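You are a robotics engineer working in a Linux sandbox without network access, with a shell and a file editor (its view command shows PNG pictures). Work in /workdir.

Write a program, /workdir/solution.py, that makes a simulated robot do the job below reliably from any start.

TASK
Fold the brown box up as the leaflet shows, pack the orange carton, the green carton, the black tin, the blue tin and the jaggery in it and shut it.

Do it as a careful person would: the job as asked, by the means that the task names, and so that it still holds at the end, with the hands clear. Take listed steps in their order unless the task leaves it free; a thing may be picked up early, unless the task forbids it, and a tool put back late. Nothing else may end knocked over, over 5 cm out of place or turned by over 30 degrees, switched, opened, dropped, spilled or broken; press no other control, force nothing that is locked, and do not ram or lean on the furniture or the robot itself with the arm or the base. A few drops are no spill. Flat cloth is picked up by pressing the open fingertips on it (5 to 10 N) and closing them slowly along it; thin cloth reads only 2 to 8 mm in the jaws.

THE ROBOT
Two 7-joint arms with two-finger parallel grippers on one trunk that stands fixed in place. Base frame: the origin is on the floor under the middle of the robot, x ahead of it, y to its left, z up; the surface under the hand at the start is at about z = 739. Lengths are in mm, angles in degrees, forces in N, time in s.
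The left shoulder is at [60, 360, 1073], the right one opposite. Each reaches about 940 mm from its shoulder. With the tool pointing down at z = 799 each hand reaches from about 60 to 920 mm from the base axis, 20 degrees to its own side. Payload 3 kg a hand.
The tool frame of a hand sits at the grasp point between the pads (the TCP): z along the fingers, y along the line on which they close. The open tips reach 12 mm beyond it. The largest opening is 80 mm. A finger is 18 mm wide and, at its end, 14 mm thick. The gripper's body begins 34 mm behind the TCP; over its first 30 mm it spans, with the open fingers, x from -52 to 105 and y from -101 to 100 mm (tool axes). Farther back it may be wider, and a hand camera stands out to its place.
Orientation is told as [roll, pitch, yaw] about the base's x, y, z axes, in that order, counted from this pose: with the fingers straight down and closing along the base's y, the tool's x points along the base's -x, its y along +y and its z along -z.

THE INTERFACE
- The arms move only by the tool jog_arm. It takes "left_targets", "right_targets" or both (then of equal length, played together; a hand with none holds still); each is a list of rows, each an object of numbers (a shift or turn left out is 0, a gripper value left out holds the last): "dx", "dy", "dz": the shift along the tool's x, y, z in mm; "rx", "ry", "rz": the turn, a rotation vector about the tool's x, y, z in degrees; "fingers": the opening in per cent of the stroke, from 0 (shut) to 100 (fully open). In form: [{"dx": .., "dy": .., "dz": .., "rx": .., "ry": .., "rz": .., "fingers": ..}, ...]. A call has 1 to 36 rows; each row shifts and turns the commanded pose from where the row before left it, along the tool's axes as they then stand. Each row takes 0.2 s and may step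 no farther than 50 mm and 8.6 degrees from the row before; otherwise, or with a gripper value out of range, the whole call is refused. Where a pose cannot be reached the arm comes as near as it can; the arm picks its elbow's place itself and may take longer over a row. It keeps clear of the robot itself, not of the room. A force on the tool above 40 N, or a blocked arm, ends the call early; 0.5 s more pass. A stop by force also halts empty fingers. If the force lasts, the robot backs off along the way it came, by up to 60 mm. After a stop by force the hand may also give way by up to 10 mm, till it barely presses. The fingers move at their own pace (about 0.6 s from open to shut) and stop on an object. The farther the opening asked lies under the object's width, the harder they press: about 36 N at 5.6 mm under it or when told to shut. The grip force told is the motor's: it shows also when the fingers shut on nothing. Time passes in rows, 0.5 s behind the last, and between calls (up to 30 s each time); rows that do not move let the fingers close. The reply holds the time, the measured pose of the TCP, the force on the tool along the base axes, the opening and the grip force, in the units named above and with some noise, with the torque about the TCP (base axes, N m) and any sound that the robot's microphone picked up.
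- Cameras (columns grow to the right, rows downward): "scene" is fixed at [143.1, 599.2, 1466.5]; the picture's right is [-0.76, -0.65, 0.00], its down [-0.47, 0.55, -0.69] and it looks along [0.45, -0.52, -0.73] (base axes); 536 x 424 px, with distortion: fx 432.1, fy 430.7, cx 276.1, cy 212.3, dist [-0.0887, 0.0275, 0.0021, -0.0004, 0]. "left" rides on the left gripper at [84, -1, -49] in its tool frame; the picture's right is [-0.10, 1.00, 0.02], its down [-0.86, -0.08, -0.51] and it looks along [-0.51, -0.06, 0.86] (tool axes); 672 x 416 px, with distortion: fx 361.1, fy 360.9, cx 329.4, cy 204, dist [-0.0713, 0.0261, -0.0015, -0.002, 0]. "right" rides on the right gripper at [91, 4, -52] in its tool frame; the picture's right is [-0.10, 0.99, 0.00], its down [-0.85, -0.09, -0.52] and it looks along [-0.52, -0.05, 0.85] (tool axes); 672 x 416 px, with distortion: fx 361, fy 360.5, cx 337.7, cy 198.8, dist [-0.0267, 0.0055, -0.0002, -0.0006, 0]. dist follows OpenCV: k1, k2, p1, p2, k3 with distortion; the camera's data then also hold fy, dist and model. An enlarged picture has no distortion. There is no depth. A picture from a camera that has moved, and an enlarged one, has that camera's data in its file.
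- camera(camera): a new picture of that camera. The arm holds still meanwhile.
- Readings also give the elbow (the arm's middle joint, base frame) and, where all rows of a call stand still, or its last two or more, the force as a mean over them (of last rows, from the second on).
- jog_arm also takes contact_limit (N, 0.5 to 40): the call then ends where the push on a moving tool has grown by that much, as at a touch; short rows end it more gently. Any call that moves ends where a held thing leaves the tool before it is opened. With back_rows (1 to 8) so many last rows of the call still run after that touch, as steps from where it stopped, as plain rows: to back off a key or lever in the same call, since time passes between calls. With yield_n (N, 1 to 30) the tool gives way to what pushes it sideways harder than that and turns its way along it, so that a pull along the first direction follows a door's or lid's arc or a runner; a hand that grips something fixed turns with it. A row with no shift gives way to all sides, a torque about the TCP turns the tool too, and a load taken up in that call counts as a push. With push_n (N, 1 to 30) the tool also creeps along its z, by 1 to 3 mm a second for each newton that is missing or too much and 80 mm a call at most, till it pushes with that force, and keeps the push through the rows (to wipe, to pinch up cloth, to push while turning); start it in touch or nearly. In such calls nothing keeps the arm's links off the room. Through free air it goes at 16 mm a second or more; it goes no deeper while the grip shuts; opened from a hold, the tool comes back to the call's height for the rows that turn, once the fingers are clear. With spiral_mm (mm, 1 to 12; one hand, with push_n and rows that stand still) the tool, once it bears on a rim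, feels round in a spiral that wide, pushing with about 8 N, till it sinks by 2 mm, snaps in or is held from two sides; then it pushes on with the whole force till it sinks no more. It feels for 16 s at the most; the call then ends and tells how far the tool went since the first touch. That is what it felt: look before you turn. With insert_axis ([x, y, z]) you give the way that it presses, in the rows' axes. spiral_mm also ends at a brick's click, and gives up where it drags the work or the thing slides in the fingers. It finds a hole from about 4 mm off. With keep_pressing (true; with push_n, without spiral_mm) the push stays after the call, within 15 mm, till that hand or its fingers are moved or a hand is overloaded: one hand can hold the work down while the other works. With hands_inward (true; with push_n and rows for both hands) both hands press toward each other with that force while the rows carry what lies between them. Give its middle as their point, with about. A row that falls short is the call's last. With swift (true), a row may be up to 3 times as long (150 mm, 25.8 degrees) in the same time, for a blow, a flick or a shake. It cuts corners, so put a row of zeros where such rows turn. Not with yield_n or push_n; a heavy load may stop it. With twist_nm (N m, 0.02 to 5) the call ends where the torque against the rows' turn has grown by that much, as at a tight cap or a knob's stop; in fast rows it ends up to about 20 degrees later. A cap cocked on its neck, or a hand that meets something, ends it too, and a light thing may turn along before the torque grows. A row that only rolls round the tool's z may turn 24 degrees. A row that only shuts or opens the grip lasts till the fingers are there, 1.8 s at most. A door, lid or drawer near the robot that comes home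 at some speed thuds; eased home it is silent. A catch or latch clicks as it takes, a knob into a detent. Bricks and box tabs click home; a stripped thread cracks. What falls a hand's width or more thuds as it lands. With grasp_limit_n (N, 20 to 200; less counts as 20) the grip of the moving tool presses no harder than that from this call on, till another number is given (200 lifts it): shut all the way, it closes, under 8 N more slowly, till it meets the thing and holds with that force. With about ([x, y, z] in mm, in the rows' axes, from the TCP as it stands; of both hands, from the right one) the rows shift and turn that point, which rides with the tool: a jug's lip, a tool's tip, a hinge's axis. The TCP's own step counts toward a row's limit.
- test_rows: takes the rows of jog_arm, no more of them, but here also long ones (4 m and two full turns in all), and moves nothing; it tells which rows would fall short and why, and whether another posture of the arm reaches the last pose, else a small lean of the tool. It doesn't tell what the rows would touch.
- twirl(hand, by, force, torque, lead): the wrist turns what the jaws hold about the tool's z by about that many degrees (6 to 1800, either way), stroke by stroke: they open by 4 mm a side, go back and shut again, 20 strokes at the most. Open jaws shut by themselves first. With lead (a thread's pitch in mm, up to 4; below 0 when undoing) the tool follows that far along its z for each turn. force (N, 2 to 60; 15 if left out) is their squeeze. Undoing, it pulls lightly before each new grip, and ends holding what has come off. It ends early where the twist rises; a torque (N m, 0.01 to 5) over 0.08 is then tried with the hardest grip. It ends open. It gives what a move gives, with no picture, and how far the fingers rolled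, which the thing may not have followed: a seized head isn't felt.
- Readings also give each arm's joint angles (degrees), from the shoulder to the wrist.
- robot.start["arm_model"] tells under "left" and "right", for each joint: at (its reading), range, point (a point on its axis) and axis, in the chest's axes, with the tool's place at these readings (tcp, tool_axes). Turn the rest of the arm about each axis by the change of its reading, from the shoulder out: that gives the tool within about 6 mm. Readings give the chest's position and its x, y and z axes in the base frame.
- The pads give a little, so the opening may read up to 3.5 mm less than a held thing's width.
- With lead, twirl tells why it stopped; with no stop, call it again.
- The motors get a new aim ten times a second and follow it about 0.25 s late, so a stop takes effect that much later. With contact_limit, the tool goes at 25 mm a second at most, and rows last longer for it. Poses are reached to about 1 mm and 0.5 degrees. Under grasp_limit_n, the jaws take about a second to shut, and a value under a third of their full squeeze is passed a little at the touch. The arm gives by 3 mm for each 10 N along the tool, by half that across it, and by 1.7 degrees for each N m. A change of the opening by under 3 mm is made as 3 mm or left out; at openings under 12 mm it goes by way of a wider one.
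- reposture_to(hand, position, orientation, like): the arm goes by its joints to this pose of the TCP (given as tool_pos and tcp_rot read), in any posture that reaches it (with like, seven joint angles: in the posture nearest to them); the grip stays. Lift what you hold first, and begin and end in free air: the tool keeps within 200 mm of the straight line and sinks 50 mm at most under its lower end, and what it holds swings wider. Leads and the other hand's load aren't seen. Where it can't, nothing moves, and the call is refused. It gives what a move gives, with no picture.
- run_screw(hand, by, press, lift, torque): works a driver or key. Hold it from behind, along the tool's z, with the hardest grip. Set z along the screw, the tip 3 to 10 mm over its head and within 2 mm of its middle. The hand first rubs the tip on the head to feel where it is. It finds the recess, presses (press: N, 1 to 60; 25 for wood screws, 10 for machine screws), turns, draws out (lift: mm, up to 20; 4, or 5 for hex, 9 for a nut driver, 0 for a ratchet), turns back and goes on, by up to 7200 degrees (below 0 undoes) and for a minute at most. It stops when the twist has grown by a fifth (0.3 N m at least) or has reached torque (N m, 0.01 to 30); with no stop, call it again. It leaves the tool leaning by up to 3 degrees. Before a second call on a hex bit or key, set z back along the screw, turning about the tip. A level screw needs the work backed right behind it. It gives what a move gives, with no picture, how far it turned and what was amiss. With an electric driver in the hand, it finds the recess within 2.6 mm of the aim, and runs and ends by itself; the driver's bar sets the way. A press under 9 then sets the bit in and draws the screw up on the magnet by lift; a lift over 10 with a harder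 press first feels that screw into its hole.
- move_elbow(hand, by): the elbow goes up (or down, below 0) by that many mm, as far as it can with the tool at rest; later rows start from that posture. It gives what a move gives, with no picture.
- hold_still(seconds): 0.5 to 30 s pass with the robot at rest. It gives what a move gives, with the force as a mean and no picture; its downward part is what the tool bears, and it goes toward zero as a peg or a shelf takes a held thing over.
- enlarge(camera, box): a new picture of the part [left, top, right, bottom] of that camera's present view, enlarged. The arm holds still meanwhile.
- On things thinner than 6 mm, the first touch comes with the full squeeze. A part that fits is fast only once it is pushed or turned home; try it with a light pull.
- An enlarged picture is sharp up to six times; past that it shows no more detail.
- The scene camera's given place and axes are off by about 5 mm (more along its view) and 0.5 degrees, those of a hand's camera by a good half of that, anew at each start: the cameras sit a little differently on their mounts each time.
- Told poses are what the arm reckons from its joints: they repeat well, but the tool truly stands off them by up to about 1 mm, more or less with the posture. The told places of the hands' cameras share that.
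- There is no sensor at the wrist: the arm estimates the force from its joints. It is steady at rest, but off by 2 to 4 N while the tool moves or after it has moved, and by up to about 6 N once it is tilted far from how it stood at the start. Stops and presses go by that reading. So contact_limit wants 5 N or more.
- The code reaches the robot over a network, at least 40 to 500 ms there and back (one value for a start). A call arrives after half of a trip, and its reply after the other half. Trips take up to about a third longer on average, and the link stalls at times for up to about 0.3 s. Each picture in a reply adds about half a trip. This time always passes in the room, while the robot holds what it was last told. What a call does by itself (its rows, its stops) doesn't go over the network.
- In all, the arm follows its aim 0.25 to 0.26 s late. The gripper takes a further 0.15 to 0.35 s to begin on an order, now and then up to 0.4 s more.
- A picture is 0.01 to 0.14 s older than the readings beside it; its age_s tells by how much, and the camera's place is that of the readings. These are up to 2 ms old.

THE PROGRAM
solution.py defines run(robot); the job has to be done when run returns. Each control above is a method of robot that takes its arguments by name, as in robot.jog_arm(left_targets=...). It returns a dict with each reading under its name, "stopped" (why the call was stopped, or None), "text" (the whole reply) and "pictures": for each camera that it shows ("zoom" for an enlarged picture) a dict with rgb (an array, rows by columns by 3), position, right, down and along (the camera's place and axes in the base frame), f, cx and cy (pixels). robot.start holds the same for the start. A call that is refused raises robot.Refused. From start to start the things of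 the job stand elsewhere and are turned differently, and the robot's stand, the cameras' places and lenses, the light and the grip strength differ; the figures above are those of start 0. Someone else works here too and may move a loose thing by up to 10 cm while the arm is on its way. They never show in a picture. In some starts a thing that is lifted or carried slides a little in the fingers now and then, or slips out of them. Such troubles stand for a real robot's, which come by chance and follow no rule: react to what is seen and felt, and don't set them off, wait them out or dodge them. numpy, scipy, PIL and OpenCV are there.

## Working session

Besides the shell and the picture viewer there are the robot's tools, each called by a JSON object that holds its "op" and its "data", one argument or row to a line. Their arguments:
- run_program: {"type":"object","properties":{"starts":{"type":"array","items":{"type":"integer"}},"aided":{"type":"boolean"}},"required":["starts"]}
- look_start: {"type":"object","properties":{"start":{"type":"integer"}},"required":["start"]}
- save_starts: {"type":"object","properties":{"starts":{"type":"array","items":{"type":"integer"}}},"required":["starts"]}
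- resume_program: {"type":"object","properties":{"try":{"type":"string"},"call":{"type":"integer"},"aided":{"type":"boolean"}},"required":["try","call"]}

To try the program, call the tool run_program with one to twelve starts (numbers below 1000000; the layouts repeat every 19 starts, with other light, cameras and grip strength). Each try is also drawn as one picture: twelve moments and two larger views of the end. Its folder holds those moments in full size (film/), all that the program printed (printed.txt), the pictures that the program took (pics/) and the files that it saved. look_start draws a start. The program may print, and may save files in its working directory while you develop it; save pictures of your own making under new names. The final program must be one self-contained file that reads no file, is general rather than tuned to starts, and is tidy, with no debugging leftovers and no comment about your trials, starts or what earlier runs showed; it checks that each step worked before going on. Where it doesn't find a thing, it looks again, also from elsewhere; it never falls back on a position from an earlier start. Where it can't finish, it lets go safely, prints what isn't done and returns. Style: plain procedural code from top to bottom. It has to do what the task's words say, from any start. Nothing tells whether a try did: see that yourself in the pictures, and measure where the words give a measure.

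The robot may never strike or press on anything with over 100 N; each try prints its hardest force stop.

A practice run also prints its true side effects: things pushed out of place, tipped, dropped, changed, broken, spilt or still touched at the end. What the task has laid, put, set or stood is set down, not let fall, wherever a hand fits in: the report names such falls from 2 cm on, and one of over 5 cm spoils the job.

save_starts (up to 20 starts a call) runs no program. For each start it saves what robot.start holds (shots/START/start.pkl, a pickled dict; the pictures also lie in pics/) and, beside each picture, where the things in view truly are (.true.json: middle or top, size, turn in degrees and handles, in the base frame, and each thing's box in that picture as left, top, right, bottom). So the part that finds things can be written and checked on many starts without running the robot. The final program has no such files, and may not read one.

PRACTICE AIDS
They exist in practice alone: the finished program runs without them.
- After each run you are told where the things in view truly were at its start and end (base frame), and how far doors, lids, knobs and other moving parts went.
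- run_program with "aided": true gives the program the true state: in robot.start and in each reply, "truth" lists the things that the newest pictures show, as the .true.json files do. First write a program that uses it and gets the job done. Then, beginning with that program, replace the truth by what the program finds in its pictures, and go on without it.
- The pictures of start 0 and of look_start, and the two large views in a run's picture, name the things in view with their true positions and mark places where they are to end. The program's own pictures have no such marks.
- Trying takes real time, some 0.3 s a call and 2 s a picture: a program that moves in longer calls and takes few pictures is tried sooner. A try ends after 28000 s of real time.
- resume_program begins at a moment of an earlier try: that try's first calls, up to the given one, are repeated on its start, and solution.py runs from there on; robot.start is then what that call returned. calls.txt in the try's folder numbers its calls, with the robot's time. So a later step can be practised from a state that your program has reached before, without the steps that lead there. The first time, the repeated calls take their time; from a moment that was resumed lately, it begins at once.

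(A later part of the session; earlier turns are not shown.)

```bash
cd /workdir && cat src/b_vision.py
```

```text
# ---------------------------------------------------------------- pictures

def ridges(energy, across, along):
    """How strongly a line runs through each pixel, for each of DIRECTIONS directions."""
    y, x = np.mgrid[-9:10, -9:10]
    maps = []
    for angle in np.arange(DIRECTIONS) * 180 / DIRECTIONS:
        side = (y * cosd(angle) - x * sind(angle)) / across
        bell = np.exp(-(side ** 2 + ((x * cosd(angle) + y * sind(angle)) / along) ** 2) / 2)
        kernel = bell * ((side ** 2 * bell).sum() / bell.sum() - side ** 2)
        maps.append(cv2.filter2D(energy, -1, kernel / kernel[kernel > 0].sum()))
    return np.maximum(maps, 0)


def direction_of(tangents):
    return np.rint(np.arctan2(tangents[..., 1], tangents[..., 0]) / np.pi * DIRECTIONS).astype(int) % DIRECTIONS


def edge_energy(rgb):
    shades = cv2.GaussianBlur(np.log(rgb + 25), (0, 0), 0.6)
    slopes = cv2.Sobel(shades, -1, 1, 0) ** 2 + cv2.Sobel(shades, -1, 0, 1) ** 2
    return np.nan_to_num(np.sqrt(slopes.mean(axis=2)) / 8)


def as_view(s, picture):
    """A hand camera's picture with its edges marked, and with the hand's own fingers blanked out."""
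    view = dict(picture, hand=s, rgb=np.full(np.shape(picture['rgb']), np.nan, np.float32))
    view['rgb'][1:-1, 1:-1] = picture['rgb'][1:-1, 1:-1]
    place, axes, _ = to_base(measured(s))
    for k in (-1, 1):
        finger = [(x, k * (reading(s, 'opening') / 2 + y), z) for x in (-11, 11) for y, z in ((-3, 14), (18, 14), (-3, -25), (34, -25))]
        cv2.fillConvexPoly(view['rgb'], cv2.convexHull(project(view, place + finger @ axes.T).astype(np.int32)), (np.nan,) * 3)
    view['energy'] = edge_energy(view['rgb'])
    view['ridges'] = ridges(view['energy'], 1.8, 4)
    view['rgb'] = cv2.GaussianBlur(view['rgb'], (9, 9), 0.8)
    return view


def look_from(poses, **options):
    move_hands(poses, **options)
    return [as_view(s, call('camera', camera=HAND[s])['pictures'][HAND[s]]) for s in poses]


def camera_pose(view):
    """The camera's place and axes, corrected for how it truly sits on its mount."""
    error = state['mounts'][view['hand']]
    axes = np.array([view['right'], view['down'], view['along']], float).T
    return view['position'] + axes @ error[:3], axes @ turn(error[3:], 1)


def project(view, points):
    """Columns and rows of points in the base frame; far outside the picture for what lies beside or behind the camera."""
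    eye, axes = camera_pose(view)
    local = (points - eye) @ axes
    x, y = (local[..., k] / np.maximum(local[..., 2], 1) for k in (0, 1))
    k1, k2, p1, p2, k3 = view.get('dist', np.zeros(5))
    r2 = np.minimum(x * x + y * y, 2)
    stretch = 1 + r2 * (k1 + r2 * (k2 + r2 * k3))
    return np.stack([view['cx'] + view['f'] * (x * stretch + 2 * p1 * x * y + p2 * (r2 + 2 * x * x)),
                     view['cy'] + view.get('fy', view['f']) * (y * stretch + 2 * p2 * x * y + p1 * (r2 + 2 * y * y))], axis=-1)


def in_picture(view, pixels):
    columns, rows = np.moveaxis(np.clip(pixels, 0, np.subtract(view['energy'].shape[::-1], 1)).astype(int), -1, 0)
    return np.isfinite(view['rgb'][rows, columns, 0])


def level_grid(middle, z, cells, pitch):
    """Points of a level square in the base frame; its columns run along x and its rows along y."""
    rows, columns = np.mgrid[-cells:cells + 1, -cells:cells + 1] * pitch
    return np.stack([middle[0] + columns, middle[1] + rows, np.full(rows.shape, z)], axis=-1)


def from_above(view, image, grid, outside=0):
    pixels = np.clip(project(view, grid), -100, 5000).astype(np.float32)
    return cv2.remap(image, pixels, None, cv2.INTER_LINEAR, borderValue=(outside,) * 3)


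def certainty(ridge):
    return ridge ** 2 / (ridge ** 2 + FAINT_EDGE ** 2)


def line_scores(maps, offsets, tangents, rim):
    """For each cell of ridge maps, less a rim, how well an outline matches that is laid about that cell."""
    size = len(maps[0]) - 2 * rim
    score = np.zeros((size, size), np.float32)
    for (column, row, _), direction in zip(np.rint(offsets).astype(int) + rim, direction_of(tangents)):
        score += maps[direction, row:row + size, column:column + size]
    return score


def edge_profiles(view, points, tangents, offsets):
    """The pixels of an edge's points, the picture's directions across it and the ridge at some offsets across it."""
    pixels = project(view, points)
    along = project(view, points + tangents) - pixels
    across = along[:, ::-1] * (-1, 1) / (np.linalg.norm(along, axis=1, keepdims=True) + 1e-9)
    spots = pixels[:, None] + across[:, None] * np.asarray(offsets)[:, None]
    layers = np.broadcast_to(direction_of(along)[:, None], spots.shape[:2])
    return pixels, across, ndimage.map_coordinates(view['ridges'], [layers, spots[..., 1], spots[..., 0]], order=1)


# ---------------------------------------------------------------- the box's shape

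def cut_pattern():
    """Each panel's parent and its outline on the flat blank, which begins and ends on its crease."""
    def mirrored(*half):
        return list(half) + [(-x, y) for x, y in half[::-1]]

    panels = {'floor': (None, mirrored((91.5, -79), (91.5, 79))),
              'front wall': ('floor', mirrored((93, -79), (93, -128.8))),
              'wall top': ('front wall', mirrored((90, -128.8), (90, -135.3))),
              'inner wall': ('wall top', mirrored((88.5, -135.3), (88.5, -183.6), (68, -183.6), (68, -186.5), (33.5, -186.5), (33.5, -183.6))),
              'back wall': ('floor', mirrored((91.3, 79), (91.3, 129.2))),
              'lid': ('back wall', mirrored((87, 129.2), (87, 277.3))),
              'lid flap': ('lid', mirrored((81, 277.3), (69.7, 318.5)))}
    wing = np.array([(87, 137), (94, 138), (103, 143.5), (111.5, 152), (120, 165), (128, 182.5), (128, 255), (87, 271)])
    ear = np.array([(94.5, 75.8), (94.5, 135), (129.7, 135), (139.4, 116), (139.4, 75.8)])
    for s, side in HAND.items():
        panels[side + ' side'] = 'floor', np.array([(91.5, -75.8), (141.7, -75.8), (141.7, 75.8), (91.5, 75.8)]) * (s, 1)
        panels[side + ' front ear'] = side + ' side', ear * (s, -1)
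        panels[side + ' back ear'] = side + ' side', ear * (s, 1)
        panels[side + ' lid wing'] = 'lid', wing * (s, 1)
    return {name: (parent, np.array([(x, y, 1.5) for x, y in outline])) for name, (parent, outline) in panels.items()}


def chart_cell(points):
    """Where points of the flat blank lie in its chart of half millimetres."""
    return np.clip(np.rint(points[..., :2] * 2 + 400), 0, 1099).astype(np.int32)


@functools.cache
def box_model():
    """The panels with their creases, a chart that tells the panel at each point, and points along all edges."""
    panels, chart, edges = [], np.full((1100, 1100), 255, np.uint8), []
    for index, (name, (parent, outline)) in enumerate(cut_pattern().items()):
        cv2.fillPoly(chart, [chart_cell(outline)], index)
        sense = np.sign(cv2.contourArea(outline[:, :2].astype(np.float32), oriented=True))
        for k, (first, last) in enumerate(zip(np.roll(outline, 1, axis=0), outline)):
            length = np.linalg.norm(last - first)
            tangent, count = sense * (last - first) / length, int(length / 9)
            if k == 0:
                panels.append((name, parent, first, tangent))
            edges += [(index, k == 0, first + (last - first) * (n + 0.5) / count, tangent) for n in range(count)]
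    owner, crease, points, tangents = map(np.array, zip(*edges))
    beyond = chart_cell(points + np.cross(tangents, (0, 0, 0.8)))
    used = (owner > 0) & (crease | (chart[beyond[:, 1], beyond[:, 0]] == 255))
    return panels, chart, owner[used], crease[used], points[used], tangents[used]


def panel_frames(box):
    """The turn and the shift that take each panel from the flat blank to its place in the base frame."""
    frames = {None: (rz(box['yaw']), vec(box['x'], box['y'], box['z']))}
    for name, parent, pivot, axis in box_model()[0]:
        axes = frames[parent][0] @ turn(axis, box.get(name, 0))
        frames[name] = axes, frames[parent][1] + (frames[parent][0] - axes) @ pivot
    return map(np.array, zip(*list(frames.values())[1:]))


def box_edges(box, views):
    """For each view, the points and the directions of the box's edges as its camera sees them."""
    panels, _, owner, crease, flat, tangents = box_model()
    axes, shifts = panel_frames(box)
    half = vec(*[box.get(panel[0], 0) for panel in panels])[owner, None] / 2
    points = np.einsum('nij,nj->ni', axes[owner], flat) + shifts[owner]
    tangents, normals = np.einsum('nij,nj->ni', axes[owner], tangents), axes[owner, :, 2]
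    outwards = np.cross(tangents, normals)
    for view in views:
        rays = camera_pose(view)[0] - points
        near_face = np.sign((rays * normals).sum(axis=1)) * ((rays * outwards).sum(axis=1) < 0)
        yield points + 1.5 * np.where(crease[:, None], sind(half) * outwards - cosd(half) * normals, near_face[:, None] * normals), tangents


def showing(box, view, points):
    """Which of the edges' points are neither hidden by a panel nor on a crease too flat to show."""
    panels, chart, owner, crease = box_model()[:4]
    axes, shifts = panel_frames(box)
    starts = (points - shifts[:, None]) @ axes
    rays = (camera_pose(view)[0] - points) @ axes
    part = (1.5 - starts[..., 2]) / (rays[..., 2] + 1e-9)
    cells = chart_cell(starts + part[..., None] * rays)
    hidden = (part > 0.001) & (part < 1) & (chart[cells[..., 1], cells[..., 0]] == np.arange(len(panels))[:, None])
    bent = vec(*[box.get(panel[0], 0) for panel in panels])[owner] > 40
    return in_picture(view, project(view, points)) & ~hidden.any(axis=0) & (bent | ~crease)


def edge_marks(box, views):
    """How surely each edge point that should show is there in the pictures."""
    marks = []
    for view, (points, tangents) in zip(views, box_edges(box, views)):
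        seen = showing(box, view, points)
        marks.append(certainty((edge_profiles(view, points[seen], tangents[seen], (-1.5, 0, 1.5))[2] * (0.6, 1, 0.6)).max(axis=1)))
    return np.concatenate(marks)


def merit(box, views):
    return (edge_marks(box, views) - 0.35).sum()


def search_box(box, views, span, swing):
    """The place within span and the turn within swing at which the box's level edges match the pictures best."""
    pitch, rim = 2.5, 140
    cells = int(span / pitch)
    home = vec(box['x'], box['y'], box['z'])
    samples = []
    for view, (points, tangents) in zip(views, box_edges(box, views)):
        seen = (showing(box, view, points) | ~in_picture(view, project(view, points))) & (np.abs(tangents[:, 2]) < 0.4)
        levels = np.rint((points[:, 2] - home[2] - 2) / 8)
        for level in np.unique(levels[seen]):
            chosen = seen & (levels == level)
            if chosen.sum() > 5:
                grid = level_grid(home, points[chosen, 2].mean(), cells + rim, pitch)
                maps = certainty(ridges(from_above(view, cv2.GaussianBlur(view['energy'], (0, 0), 1), grid), 1.4, 3))
                samples.append((maps, (points[chosen] - home) / pitch, tangents[chosen]))
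    best = -1, box
    for angle in ramp(-swing, swing, 1):
        score = sum(line_scores(maps, offsets @ rz(angle).T, tangents @ rz(angle).T, rim) for maps, offsets, tangents in samples)
        _, top, _, (column, row) = cv2.minMaxLoc(score)
        if top > best[0]:
            best = top, dict(box, x=home[0] + (column - cells) * pitch, y=home[1] + (row - cells) * pitch, yaw=box['yaw'] + angle)
    return best[1]


def fit_box(box, views, free, spans=(5, 3, 2), cameras=()):
    """Draws the box's edges onto those in the pictures by its free values, and by the named cameras' mounts."""
    def unpack(values):
        state['mounts'].update(zip(cameras, values[len(free):].reshape(-1, 6)))
        return dict(box, **dict(zip(free, values)))

    def misses(values):
        edges = box_edges(unpack(values), views)
        gaps = np.concatenate([((project(view, points[seen]) - targets) * pull).sum(axis=1)
                               for view, (points, _), (seen, targets, pull) in zip(views, edges, matches)])
        return np.r_[span / 2 * np.arctan(2 * gaps / span), (values - usual) / leeway]

    values = np.concatenate([[box[name] for name in free]] + [state['mounts'][s] for s in cameras])
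    usual = np.r_[values[:len(free)], np.zeros(6 * len(cameras))]
    leeway = np.r_[np.full(len(free), 6), (8, 8, 8, 1, 1, 1) * len(cameras)]
    for span in spans:
        offsets, matches, guess = ramp(-span, span, 0.25), [], unpack(values)
        for view, (points, tangents) in zip(views, box_edges(guess, views)):
            seen = showing(guess, view, points)
            pixels, across, profiles = edge_profiles(view, points[seen], tangents[seen], offsets)
            peaks = profiles.max(axis=1, keepdims=True)
            crests = np.maximum(profiles - 0.7 * peaks, 1e-9)
            weights = certainty(peaks) * (peaks > profiles[:, [0, -1]].max(axis=1, keepdims=True))
            matches.append((seen, pixels + across * (crests @ offsets / crests.sum(axis=1))[:, None], across * weights))
        values = least_squares(misses, values, x_scale=leeway, max_nfev=6).x
    return unpack(values)
```

```bash
cd /workdir && cat src/d_place.py src/h_run.py src/dbg.py
```

```text
# ---------------------------------------------------------------- finding the box

def adopt(box):
    state.update(box=box, origin=vec(box['x'], box['y'], box['z']), yaw=(box['yaw'] + 240) % 360 - 240)


def post(x, y, height, heading):
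    """A hand that points down with shut fingers, at a place of the base frame and a height over the table."""
    return to_box((vec(x, y, state['origin'][2] + height), rz(heading) @ DOWN, 0))


def look_at_blank(height=250):
    x, y = np.clip(to_base((vec(0, 60, 0), DOWN, None))[0][:2], (470, 100), (600, 240))
    return look_from({s: post(x, y - 165 * s, height, 90 * s) for s in HAND})


def touch_blank():
    """The table's height, by a touch on the blank's floor."""
    x, y, _ = to_base((vec(0, 50, 0), DOWN, None))[0]
    move(RIGHT, post(450, -250, 300, 0))
    reach(LEFT, post(x, y, 30, -90))
    require(not move(LEFT, post(x, y, -5, -90), step=3, contact_limit=7), 'the blank is not under the hand')
    height = reading(LEFT, 'tool_pos')[2] - TIP - 3.3
    move(LEFT, post(x, y, 150, -90))
    return height


def find_blank():
    """Finds the flat blank, and from its known shape the table's height and how the cameras sit."""
    for shift in (0, 50, -40):
        state['mounts'] = {s: np.zeros(6) for s in HAND}
        views = look_from({s: post(430 + shift, 175 - 155 * s, 310, 0) for s in HAND})
        views += look_from({s: post(520 + shift, 110 - 240 * s, 450, 90 * s) for s in HAND})
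        box = fit_box(search_box(state['box'], views, 280, 180), views, PLACE + ('z',), (14, 9, 5, 3, 2), HAND)
        if edge_marks(box, views).mean() > 0.7:
            adopt(box)
            views += look_at_blank()
            adopt(fit_box(box, views, PLACE + ('z',), (9, 5, 3, 2), HAND))
            if min(edge_marks(state['box'], [view]).mean() for view in views) > 0.6:
                adopt(fit_box(dict(state['box'], z=touch_blank()), views, PLACE, (5, 3, 2, 2), HAND))
                floor = level_grid(state['origin'], state['origin'][2], 12, 5)
                state['card'] = np.nanmedian([tint_of(from_above(view, view['rgb'], floor, np.nan))
                                              for view in views if view['hand'] == RIGHT], axis=(0, 1, 2))
                return views
    raise RuntimeError('the flat box is not to be found')


def read_box(guesses, views, panels):
    """The box as the pictures show it, starting from some guesses. The named panels may stand at any angle."""
    def best(boxes):
        return max(boxes, key=lambda box: merit(box, views))

    def refined(box):
        box = fit_box(box, views, PLACE, (14, 9, 5))
        for name in panels:
            box[name] = max(range(-45, 135, 3), key=lambda angle: merit({**box, name: angle}, views) - 0.04 * abs(angle - box.get(name, 0)))
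        return fit_box(box, views, [name for name in box if name != 'z'], (9, 5, 3, 2))

    box = best(map(refined, guesses))
    if edge_marks(box, views).mean() < 0.85:
        box = best([box] + [refined(search_box(guess, views, 120, 40)) for guess in guesses])
    return box


def survey(expected):
    """Takes the hands clear and sees where the box lies and how its panels stand."""
    for s in (RIGHT, LEFT):
        withdraw(s)
    for lookout in LOOKOUTS:
        views = look_from({s: (lookout * (s, 1, 1), outward(s), 80) for s in HAND})
        box = read_box([dict(state['box'], **expected), state['box']], views, expected)
        if edge_marks(box, views).mean() > 0.62:
            return adopt(box)
    raise RuntimeError('the box is not to be made out')


# ---------------------------------------------------------------- the working place

def map_table(views):
    """The room to the nearest thing at each cell of the table's map, and the table's near edge as a point and its inward direction."""
    def step(axis, span, weights):
        return np.abs(np.ma.median(np.roll(plans, span, axis) - np.roll(plans, -span, axis), axis=0).filled(0)) @ weights

    grid = level_grid(MAP_MIDDLE, state['origin'][2], MAP_CELLS, MAP_PITCH)
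    cells = chart_cell((grid - state['origin']) @ rz(state['yaw']))
    off_blank = MAP_PITCH * ndimage.distance_transform_edt(box_model()[1][cells[..., 1], cells[..., 0]] == 255)
    plans = np.ma.masked_invalid([tint_of(from_above(view, view['rgb'], grid, np.nan)) for view in views])
    plans[:, (off_blank < 8) | (grid[..., 0] < STAND_FRONT + 15)] = np.ma.masked

    # The wood's grain changes the colour only narrowly, the table's edge does so widely too.
    contrast = np.minimum(step(2, 1, (0.5, 1, 1)), step(2, 3, (0.5, 1, 1)))
    lines = [(vec(x, state['origin'][1], 0), rz(angle)) for x in ramp(STAND_FRONT, state['origin'][0] - 30, 3) for angle in ramp(-30, 30, 0.6)]
    along = ramp(-450, 450, 10)[:, None]
    place, axes = max(lines, key=lambda line: np.clip(map_value(contrast, line[0] + along * line[1][:, 1]), 0.1, 0.4).sum())

    steps = np.hypot(step(1, 1, (1, 0.2, 0.2)), step(2, 1, (1, 0.2, 0.2)))
    parts, _ = ndimage.label((steps > 0.22) & ((grid - place) @ axes[:, 0] > 20), np.ones((3, 3)))
    outlines = 1.0 * (parts > 0) * (np.bincount(parts.ravel())[parts] > 20)
    behind = np.max([map_value(outlines, state['origin'] + part * (grid - state['origin'])) for part in ramp(0.1, 1, 0.008)], axis=0)
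    taken = (ndimage.grey_closing(behind, 7) > 0.5) | (grid[..., 0] < STAND_FRONT - 20)
    return MAP_PITCH * (ndimage.distance_transform_edt(~taken) - ndimage.distance_transform_edt(taken)), (place, axes[:, 0])


def map_value(chart, points):
    columns, rows = np.moveaxis((points[..., :2] - MAP_MIDDLE) / MAP_PITCH + MAP_CELLS, -1, 0)
    return ndimage.map_coordinates(chart, [rows, columns], order=1, mode='nearest')


def inside_edge(x, y):
    """How far a place of the box's frame lies inside the table's near edge."""
    return (to_base(at((x, y, 0), DOWN))[0] - state['edge'][0]) @ state['edge'][1]


def plan_slide(room, edge):
    """A way for the blank to its working place, as rows of x, y and turn, that keeps it on the table and off other things."""
    def placed(way, points):
        return np.array([points @ rz(yaw).T + (x, y, 0) for x, y, yaw in way])

    def faults(values):
        way = values.reshape(-1, 3)
        inside = (placed(way, vec((0, -72, 0), (0, 60, 0))) - edge[0]) @ edge[1]
        stretch = {s: np.linalg.norm(way[-1, :2] - shoulder(s)) for s in HAND}
        off = (way[-1] - WORKING_PLACE + (0, 0, np.interp(stretch[RIGHT], (670, 750), (0, 8)))) / WORKING_LEEWAY
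        return np.r_[0.15 * (np.diff(np.vstack([start, way]), axis=0) * (1, 1, 4)).ravel(),
                     0.5 * np.maximum(28 - map_value(room, placed(way, outline)).min(axis=1), 0),
                     np.maximum((30, 60) - inside, 0).ravel(),
                     np.maximum(14 - map_value(room, placed(way[-1:], HANDS_ROOM)), 0).ravel(),
                     0.3 * max(70 - inside[-1, 0], 0), 0.6 * max(425 - stretch[LEFT], 0), 0.5 * max(stretch[RIGHT] - 700, 0),
                     10 * off, 15 * off ** 3]

    start, outline = vec(*state['origin'][:2], state['yaw']), box_model()[4]
    return least_squares(faults, np.linspace(start, WORKING_PLACE, 13)[1:].ravel(), max_nfev=60).x.reshape(-1, 3)


def drag_blank(way):
    """Sets two fingertips into the slots of the floor and draws the blank along a way, as far as the wrist turns."""
    side = 1 if state['yaw'] < -5 else -1
    way = [(x, y, yaw) for x, y, yaw in way if side > 0 or yaw > -28]
    place, axes, opening = at((0, -72.35, -4), rx(-30 * side) @ rz(90 * side) @ DOWN, (-9, 0, TIP), 72)
    move(RIGHT, post(450, -250, 300, 60))
    reach(LEFT, (place + (0, 0, 12), axes, opening))
    move(LEFT, (place, axes, opening), step=3)
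    move(LEFT, [to_box((vec(x, y, state['origin'][2]) + rz(yaw) @ place, rz(yaw) @ axes, opening)) for x, y, yaw in way], step=7, swing=2)
    move(LEFT, [shifted(aim(LEFT), z=10), shifted(aim(LEFT), z=130)])
    return dict(state['box'], **dict(zip(PLACE, way[-1])))


def lay_out_blank():
    """Finds the blank and slides it to where both hands reach all of it."""
    room, state['edge'] = map_table(find_blank())
    for attempt in range(8):
        way = plan_slide(room, state['edge'])
        if np.abs((way[-1] - (*state['origin'][:2], state['yaw'])) * (1, 1, 3)).max() < 7 + attempt:
            return survey({})
        guesses = [state['box'], drag_blank(way)]
        adopt(guesses[1])
        views = look_at_blank()
        box = read_box(guesses, views, ())
        if edge_marks(box, views).mean() > 0.7:
            adopt(box)
        else:
            find_blank()
    raise RuntimeError('the blank does not slide')


# ---------------------------------------------------------------- the job

def let_go():
    """Sets down what is held and draws both hands back out of the work, the one that pinches the card last."""
    for s in sorted(HAND, key=lambda s: -reading(s, 'opening')):
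        opening = reading(s, 'opening')
        state['aim'][s] = to_base(measured(s))
        if opening > 30 and reading(s, 'finger_force') > 8:
            move(s, shifted(aim(s), z=15 - aim(s)[0][2]), step=5, rewind=None, contact_limit=8)
        place, axes, _ = aim(s)
        if opening > 1:
            set_fingers(s, opening + 25 if axes[2, 2] < -0.8 else 80, grasp_limit_n=200)
        if place[2] < 270:
            move(s, (place - 110 * axes[:, 2], axes, None), step=8)


def achieve(wanted, action, *arguments):
    """Repeats an action until its panels stand as wanted, each between a least and a most angle about a usual one."""
    for _ in range(3):
        try:
            action(*arguments)
        except RuntimeError as trouble:
            print('  retry:', str(trouble)[:90]); peek('trouble', 1)
            let_go()
        survey({name: usual for name, (_, usual, _) in wanted.items()})
        amiss = [name for name, (least, _, most) in wanted.items() if not least <= state['box'][name] <= most]
        if not amiss:
            return
    raise RuntimeError('the ' + ' and the '.join(amiss) + ' will not stay in place')


def fold_box():
    achieve({'right side': (7, 12, 100)}, crease_right_side)
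    achieve({'right side': (7, 16, 100), 'left side': (7, 17, 100)}, crease_left_side)
    for s in (RIGHT, LEFT):
        achieve({HAND[s] + ' side': (80, 91, 105), HAND[s] + ' front ear': (-50, -28, 100), HAND[s] + ' back ear': (-50, -28, 100)}, fold_side, s)
    for s in (LEFT, RIGHT):
        achieve({HAND[s] + ' side': (70, 84, 105), HAND[s] + ' front ear': (78, 92, 110)}, fold_ear, s, FRONT)
    achieve({'front wall': (8, 19, 100)}, crease_front)
    achieve({'front wall': (84, 90, 96), 'wall top': (0, 85, 180), 'inner wall': (0, 95, 180)}, fold_front)
    for s in (RIGHT, LEFT):
        achieve({HAND[s] + ' back ear': (80, 95, 110)}, fold_ear, s, BACK)
    achieve({'back wall': (20, 42, 75), 'left lid wing': (15, 94, 120), 'right lid wing': (15, 94, 120), 'lid flap': (30, 49, 120)}, fold_lid)
    square_wings()


def shut_box():
    survey({'back wall': state['box']['back wall'], 'lid': 0})
    achieve({'back wall': (83, 88, 95), 'lid': (88, 92, 100), 'lid flap': (20, 88, 140)}, shut_lid)
    push_from_edge()


def run(robot):
    state.update(robot=robot, reply=robot.start, clicks=0)
    adopt(dict(x=520, y=150, z=739, yaw=0))
    state['aim'] = {s: to_base(measured(s)) for s in HAND}
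    stages = {'laying out': lay_out_blank, 'folding': fold_box, 'packing': pack, 'shutting': shut_box}
    try:
        for name in list(stages):
            stages[name]()
            del stages[name]
        print('The box is folded, packed and shut.')
    except (RuntimeError, robot.Refused) as trouble:
        print(f"Not done: {', '.join(stages)} ({trouble}).")
        with contextlib.suppress(RuntimeError, robot.Refused):
            let_go()


# ---- development only
import pickle
np.set_printoptions(precision=1, suppress=True, linewidth=200)
TRUTH = {}; DBG = {'n': 0, 'log': 'log.pkl', 'shown': {}}
_call = call
def note(r):
    for t in (r.get('truth') or []): TRUTH[t['name']] = t
    keep = ('taken', 'truth') if 'taken' in r else [k for k in r if k.endswith(('tool_pos', 'tcp_rot', 'ft_force', 'opening', 'stopped', 'finger_force', 'clock', 'angles'))]
    with open(DBG['log'], 'ab') as f: pickle.dump({k: r.get(k) for k in keep} | {'frame': (state.get('origin'), state.get('yaw')), 'tag': DBG.get('tag')}, f)
def say(*a, **k):
    with open('notes.txt', 'a') as f: print(*a, file=f, **k)
def call(control, **a):
    r = _call(control, **a); DBG['n'] += 1; note(r)
    if r['stopped']: (say if 'contact_limit' in a or 'left the tool' in r['stopped'] else print)('  %d STOP' % DBG['n'], r['stopped'][8:75])
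    for l in r['text'].split('\n'):
        if 'out of reach' in l: DBG['oor'] = DBG.get('oor', 0) + 1; (print if DBG['oor'] < 4 else say)('  %d !!' % DBG['n'], l[:22], '..', l[l.rfind('row '):][:110])
        if l.startswith('heard'): (say if l.strip() == 'heard: click, click' else print)('  %d' % DBG['n'], l[:40])
    return r
SHORT = {'right side':'RS','left side':'LS','front wall':'FW','back wall':'BW','wall top':'WT','inner wall':'IW','lid':'LID','lid flap':'FL','right front ear':'RFE','left front ear':'LFE','right back ear':'RBE','left back ear':'LBE','right lid wing':'RW','left lid wing':'LW'}
def fmt(v, d=0): return ','.join('%.*f' % (d, x) for x in v)
def show(tag, *hands):
    t = '%d %s:' % (DBG['n'], tag)
    for s in hands: t += ' %s(%s)F(%s)g%.1f' % (HAND[s][0], fmt(measured(s)[0], 1), fmt(reading(s, 'ft_force')@rz(state['yaw'])), reading(s, 'opening'))
    for n, b in TRUTH.items():
        if n == 'brown box': v = ' box(%s)y%.0ft%.0f' % (fmt((b['centre']-state['origin'])@rz(state['yaw'])), b['yaw']-state['yaw'], b['tilt'])
        elif 'now' in b: v = ' %s=%d' % (SHORT.get(n[10:], n[10:]), round(b['now']))
        else: continue
        if DBG['shown'].get(n, v if v.endswith('=0') else None) != v: t += v
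        DBG['shown'][n] = v
    print(t)
def true_frame(z=True):
    b = TRUTH['brown box']
    adopt(dict(state['box'], x=b['centre'][0], y=b['centre'][1], z=b['centre'][2]-1.5 if z else state['origin'][2], yaw=b['yaw']))
def begin(robot, **saved):
    state.update(robot=robot, reply=robot.start, clicks=0, **saved); adopt(saved.get('box') or dict(x=520, y=150, z=739, yaw=0))
    state['aim'] = {s: to_base(measured(s)) for s in HAND}; note(robot.start)
def mark(t): pass
def _project(pic, P):
    d = np.asarray(P, float) - pic['position']
    return vec(pic['cx'], pic['cy'])+pic['f']*vec(d@pic['right'], d@pic['down'])/(d@pic['along'])
def peek(tag, force=0, P=(0, 60, 70), half=85):
    mark(tag)
    if not (force or DBG.get('peek')): return
    if 'scene' not in DBG: DBG['scene'] = state['robot'].start['pictures'].get('scene') or call('camera', camera='scene')['pictures']['scene']
    u, v = _project(DBG['scene'], to_base((vec(*P), DOWN, 0))[0])
    call('enlarge', camera='scene', box=[int(max(0,u-half*1.26)), int(max(0,v-half)), int(min(535,u+half*1.26)), int(min(423,v+half))]); show(tag, *HAND)
_survey, _locate, _drag, _fit_thing, _read_box = survey, locate, drag_blank, fit_thing, read_box
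def read_box(g, views, panels):
    b = _read_box(g, views, panels); T = TRUTH.get('brown box'); t = '%d t%d box %s m%.2f' % (DBG['n'], state['reply']['clock'], fmt([b[k] for k in PLACE]), edge_marks(b, views).mean())
    if T: t += ' err ' + fmt([b['x']-T['centre'][0], b['y']-T['centre'][1], b['z']+1.5-T['centre'][2], b['yaw']-T['yaw']])
    for k in b:
        v = TRUTH.get('brown box ' + k, {}).get('now')
        if k in panels or v is not None and abs(v - b[k]) > 6 and k not in ('wall top', 'inner wall') and not ('front ear' in k and b.get('front wall', 0) > 80): t += ' %s=%d' % (SHORT[k], round(b[k])) + ('/%d' % round(v) if v is not None and abs(v - b[k]) > 2.5 else '')
    say(t); return b
def survey(e):
    _survey(e)
    with open('state.pkl', 'ab') as f: pickle.dump((DBG['n'], {k: state[k] for k in ('box', 'mounts', 'card', 'edge')}), f)
def fit_thing(t, v):
    t = _fit_thing(t, v); T = TRUTH.get(t['name'])
    say(' %d %s (%s) m%.2f' % (DBG['n'], t['name'][:3], fmt(spot_in_box(t['place'])), t['match']) + (' e' + fmt(np.r_[t['place'] - T['centre'][:2], t['width'] - T['size'][1]]) if T else ''), end=';' if t['level'] == ON_BOARD or abs(spot_in_box(t['place'])[0]) < 45 else '\n'); return t
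def see(tag, cam='left'): call('camera', camera=cam); show(tag, *HAND)
```

```bash
cd /workdir && cat src/c_things.py src/e_tray.py
```

```text
# ---------------------------------------------------------------- the shapes of the things to pack

def tint_of(rgb):
    red, green, blue = np.moveaxis(np.log(rgb + 10), -1, 0)
    return np.stack([(red + green + blue) / 3, red - green, blue - green], axis=-1)


def silhouette(thing, view, z):
    """A thing's outline as a camera sees it against the level z: points from the thing's middle, and their directions."""
    if thing['round']:
        normals = np.array([rz(angle)[:, 0] for angle in range(0, 360, 10)])
        rim = normals * thing['width'] / 2
    else:
        sides = [(rz(angle), part) for angle in (0, 90, 180, 270) for part in np.linspace(-0.85, 0.85, 9)]
        normals = np.array([axes[:, 0] for axes, _ in sides]) @ rz(-thing['yaw'])
        rim = np.array([axes @ (1, part, 0) for axes, part in sides]) * (thing['length'] / 2, thing['width'] / 2, 0) @ rz(-thing['yaw'])
    eye = camera_pose(view)[0] - (*thing['place'], z)
    rays = np.array([rim * girth + (0, 0, state['origin'][2] + thing['level'] + height - z) for height, girth in thing['girths'].items()]) - eye
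    cast = eye - rays * eye[2] / rays[..., 2:]
    return cast[(cast * normals).sum(axis=2).argmax(axis=0), np.arange(len(rim))], normals @ rz(90)


def thing_maps(thing, view, grid, pitch):
    """On a level grid: how like a thing the colour is, and ridge maps in which the bounds of that colour count most."""
    plan = from_above(view, view['rgb'], grid, np.nan)
    seen = np.isfinite(plan[..., 0])
    misfit = np.fmin(np.linalg.norm((tint_of(plan) - state['card'] - thing['tint']) / thing['spread'], axis=-1), 3.5).astype(np.float32)
    unlettered = cv2.morphologyEx(misfit, cv2.MORPH_OPEN, cv2.getStructuringElement(cv2.MORPH_ELLIPSE, (12 // pitch + 1,) * 2))
    bounds = np.clip(ndimage.morphological_gradient(unlettered, 8 // pitch + 1), 0.4, 1)
    return seen, np.exp(-unlettered ** 4 / 30), np.where(seen, certainty(ridges(edge_energy(plan), 1.5, 2.5) / 2) * bounds, 0.3)


def match_thing(thing, views, span, pitch, choices):
    """The place within span and the choice of its other values at which a thing's outline and colour match best."""
    def placed(shape):
        outlines = [silhouette(shape, view, z) for view in views]
        score = likeness * np.mean([line_scores(ridge, np.clip(points / pitch, -rim, rim), tangents, rim) / len(points)
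                                    for ridge, (points, tangents) in zip(maps, outlines)], axis=0)
        _, best, _, (column, row) = cv2.minMaxLoc(score)
        return dict(shape, found_at=grid[row + rim, column + rim, :2], match=best)

    rim, z = 60 // pitch, state['origin'][2] + thing['level'] + 10
    grid = level_grid(thing['place'], z, span // pitch + rim, pitch)
    seen, likeness, maps = zip(*[thing_maps(thing, view, grid, pitch) for view in views])
    likeness = cv2.blur(sum(likeness) / sum(seen).clip(1), (30 // pitch,) * 2)[rim:-rim, rim:-rim]
    thing = placed(thing)
    for name, values in choices:
        if name == 'width' or not thing['round']:
            thing = max((placed(dict(thing, **{name: value})) for value in values), key=lambda shape: shape['match'])
    return dict(thing, place=thing['found_at'])


def spot_thing(name, views, place, level, span):
    return match_thing(dict(THINGS[name], name=name, place=place, level=level, yaw=0), views, span, 2, [('yaw', range(0, 180, 6))])


def fit_thing(thing, views):
    sizes = [(size, THINGS[thing['name']][size] * ramp(0.92, 1.08, 0.02)) for size in ('width', 'length')]
    thing = match_thing(thing, views, 14, 1, ([('yaw', thing['yaw'] + ramp(-6, 6, 1))] + sizes) * 2)
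    return dict(thing, length=thing['width']) if thing['round'] else thing


# ---------------------------------------------------------------- folding the tray

def heel(s, x, y, z, lean, opening=60):
    """The outer edge of the fingertips at a place on side s."""
    return at((s * x, y, z), outward(s, lean), (9, 0, TIP), opening)


def toe(s, x, y, z, lean, up=0):
    """The inner flank of the fingers, so far up from their tips, at a place on side s."""
    return at((s * x, y, z), outward(s, lean), (-9, 0, TIP - up), 60)


def hold_down(s, x, y, lean=15):
    reach(s, heel(s, x, y, 12, lean, 75))
    move(s, heel(s, x, y, -2.5, lean, 75), step=3)


def crease_right_side():
    """Holds the right side down and lifts the blank by its left edge, so that the right side stays a little raised."""
    def edge(angle, radius, z=0):
        return at((91.5 - radius * cosd(angle), 15, z + radius * sind(angle)), ry(-2.5) @ rz(90) @ DOWN, (0, 35, TIP), 70)

    hold_down(RIGHT, 118, 15)
    reach(LEFT, edge(0, 243, 15))
    move(LEFT, [edge(0, 243, 5), edge(0, 239), edge(0, 234), edge(0, 227)])
    move(LEFT, [edge(angle, 227) for angle in ramp(1, 36, 1)])
    wait(5)
    move(LEFT, [edge(angle, 227) for angle in ramp(35, 10, 2)] + [edge(10, 245)])


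def crease_left_side():
    """Holds the left side down and lifts the blank by its raised right edge."""
    def edge(angle):
        return toe(RIGHT, 228 * cosd(angle) - 91.5, 15, 228 * sind(angle), min(4.5 + 2.4 * angle, 34 - 0.4 * angle), min(5 + angle, 12))

    hold_down(LEFT, 118, 15)
    reach(RIGHT, heel(RIGHT, 168, 15, 1.5, 12))
    move(RIGHT, [edge(angle) for angle in (3, 4, 6, 8, *ramp(10, 50, 4))], step=12)
    wait(5)
    move(RIGHT, [edge(angle) for angle in ramp(50, 10, 4)] + [heel(RIGHT, 180, 15, 36, 20)])
    withdraw(LEFT)


def fold_side(s):
    """Bends a side well past upright, so that it springs back to upright."""
    def push(angle):
        up = min(13, 6.5 + angle / 10)
        radius, up, lead = (50.2, up, 2) if angle < 65 else (50.2 - up, 0, 0)
        x, z = on_face(angle, radius)
        return toe(s, 91.5 + x - lead, 0, 1.5 + z, np.interp(angle, (15, 35, 90, 140), (12, 25, 25, 15)), up)

    hold_down(-s, 45, 10 - 10 * s)
    reach(s, heel(s, 168, 0, 1.5, 12))
    move(s, [push(angle) for angle in ramp(15, 160, 5)], step=8)
    wait(SETTING_TIME)
    move(s, [push(angle) for angle in ramp(160, 70, 10)] + [heel(s, 150, 0, 40, 20)])


def fold_ear(s, end):
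    """Sweeps an ear inward with shut fingers."""
    corners = np.array([(x, k * y, z) for x in (-9, 9) for k in (-1, 1) for y, z in ((14, TIP), (19, -10))])

    def push(angle):
        along, normal = vec(-s * sind(angle), end * cosd(angle), 0), vec(s * cosd(angle), end * sind(angle), 0)
        lean = np.interp(angle, (-30, 20, 60, 120), (14 * (hand == s), 14, 14, 0))
        axes = ry(s * lean) @ rx(np.interp(angle, (0, 60, 90, 120), (0, 10, 10, 0)) * (end < 0)) @ outward(hand)
        body = corners @ axes.T
        place = (vec(s * 91.5, end * 75.8, np.interp(angle, (0, 90, 130), (7, 8, 12)) - body[:, 2].min())
                 + (np.interp(angle, (20, 90), (52, 42)) - TIP * axes[:, 2] @ along) * along + (1.5 - (body @ normal).min()) * normal)
        return place, axes, 0

    first, last = min(state['box'][f'{HAND[s]} {END[end]} ear'], 0) - 20, 156 + end
    hand = s if end > 0 or np.linalg.norm(state['origin'][:2] - shoulder(LEFT)) > 470 and state['origin'][0] > 505 else RIGHT
    if hand == RIGHT:
        hold_down(LEFT, 108, 200)
    else:
        take_side(-43 * end, 16, 5 * (end > 0))
    move(hand, (vec(hand * 100, end * 130, 130), outward(hand), 0))
    reach(hand, push(first), 72)
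    move(hand, [push(angle) for angle in ramp(first, last, 7)])
    wait(SETTING_TIME)
    move(hand, [push(angle) for angle in ramp(last, 70, 12)] + [shifted(push(70), z=55), shifted(push(70), x=90 * (hand != s), z=60)])
    withdraw(hand)
    if hand == LEFT:
        set_fingers(RIGHT, 40)


def side_grip(y, z, roll, pitch=0, opening=0):
    """The right hand on the right side wall, with the box tipped forward by pitch."""
    return about((0, -80, 0.5), rx(pitch), at((91.5, y, z), rx(roll) @ rz(-90) @ DOWN, (0, 0, TIP), opening))


def take_side(*grip):
    reach(RIGHT, side_grip(*grip, opening=40))
    require(set_fingers(RIGHT, 0) > 1, 'the side wall is not between the fingers')


def crease_front():
    """Tips the box forward over the front crease, well away from the table's edge, so that the front wall stays a little raised."""
    grip = (-42, 9, 0)
    tipping = [shifted(side_grip(*grip, pitch), y=max(0, 50 - inside_edge(0, -80))) for pitch in ramp(0, 42, 6)]
    take_side(*grip)
    move(RIGHT, tipping, step=8)
    wait(5)
    move(RIGHT, tipping[::-1] + [side_grip(*grip)], step=8)
    set_fingers(RIGHT, 40)


def raise_front():
    """Lifts the front wall upright and bends its upper half inward."""
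    def push(y, z, roll, up=0):
        return at((53, y, z), rx(roll) @ outward(RIGHT), (0, 25, TIP - up), 50)

    def lift(angle):
        radius = np.interp(angle, (40, 70), (103, 106))
        return push(-79 - radius * cosd(angle) - 1.5 * sind(angle), radius * sind(angle),
                    np.interp(angle, (50, 90), (18, 5)), np.clip((radius * sind(angle) - 6) / 0.95, 0, 15))

    def bend(angle):
        return push(-80.5 + 38 * sind(angle), 52 + 36 * cosd(angle), 5)

    reach(RIGHT, push(-205, 6, 18))
    move(RIGHT, [lift(angle) for angle in ramp(10, 90, 4)] + [bend(angle) for angle in ramp(10, 90, 10)], step=8)
    wait(3)
    move(RIGHT, [bend(angle) for angle in ramp(80, 30, 10)] + [push(-110, 80, 5), push(-125, 75, 5), push(-125, 115, 5)])


def spanning(x, front, rear):
    """The right hand with the tips of its pads at two places, each given by y and z."""
    y, z = vec(*rear) - front
    opening = np.hypot(y, z)
    return at((x, *rear), rx(np.degrees(np.arctan2(z, y))) @ outward(RIGHT), (0, -opening / 2, TIP), opening)


def roll_front():
    """Rolls the inner wall down over the ears and presses its tabs into their slots."""
    def roll(angle):
        y, z = on_face(angle, np.interp(angle, (0, 66), (32, 46)))
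        return spanning(51, (-81.5, min(36, 51.3 - z)), (y - 72.5, 51.3 - z))

    def draw(y):
        z = np.interp(y, (-62, -56), (14.5, 10.5))
        return spanning(51, (-87, z), (y, z))

    def astride(z, opening):
        return at((51, -81, z), outward(RIGHT), (0, 0, TIP), opening)

    approach = [spanning(51, (y - 40, z - 19), (y, z)) for y, z in ((-150, 62), (-110, 63), (-80, 64), (-60, 63), (-42, 57))]
    state['clicks'] = 0
    reach(RIGHT, approach[0], 125)
    move(RIGHT, approach + [roll(angle) for angle in ramp(0, 66, 4)], step=5)
    # Squeezed from both sides the wall cannot ride up on its tabs, so the inner finger alone draws it over the floor.
    move(RIGHT, [draw(y) for y in ramp(-56, -75, 0.6)])
    for _ in range(4):
        set_fingers(RIGHT, 0, grasp_limit_n=20)
        move(RIGHT, astride(2.5, 0), step=1.5)
        set_fingers(RIGHT, 16, grasp_limit_n=200)
        move(RIGHT, astride(15, 16), step=1.5)
        if state['clicks'] >= 2:
            break
    move(RIGHT, astride(50, 60), step=4)
    require(state['clicks'] >= 2, 'the tabs did not click home')


def fold_front():
    hold_down(LEFT, 45, 90, 18)
    if state['box'].get('wall top', 0) + state['box'].get('inner wall', 0) < 35:
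        raise_front()
    roll_front()
```

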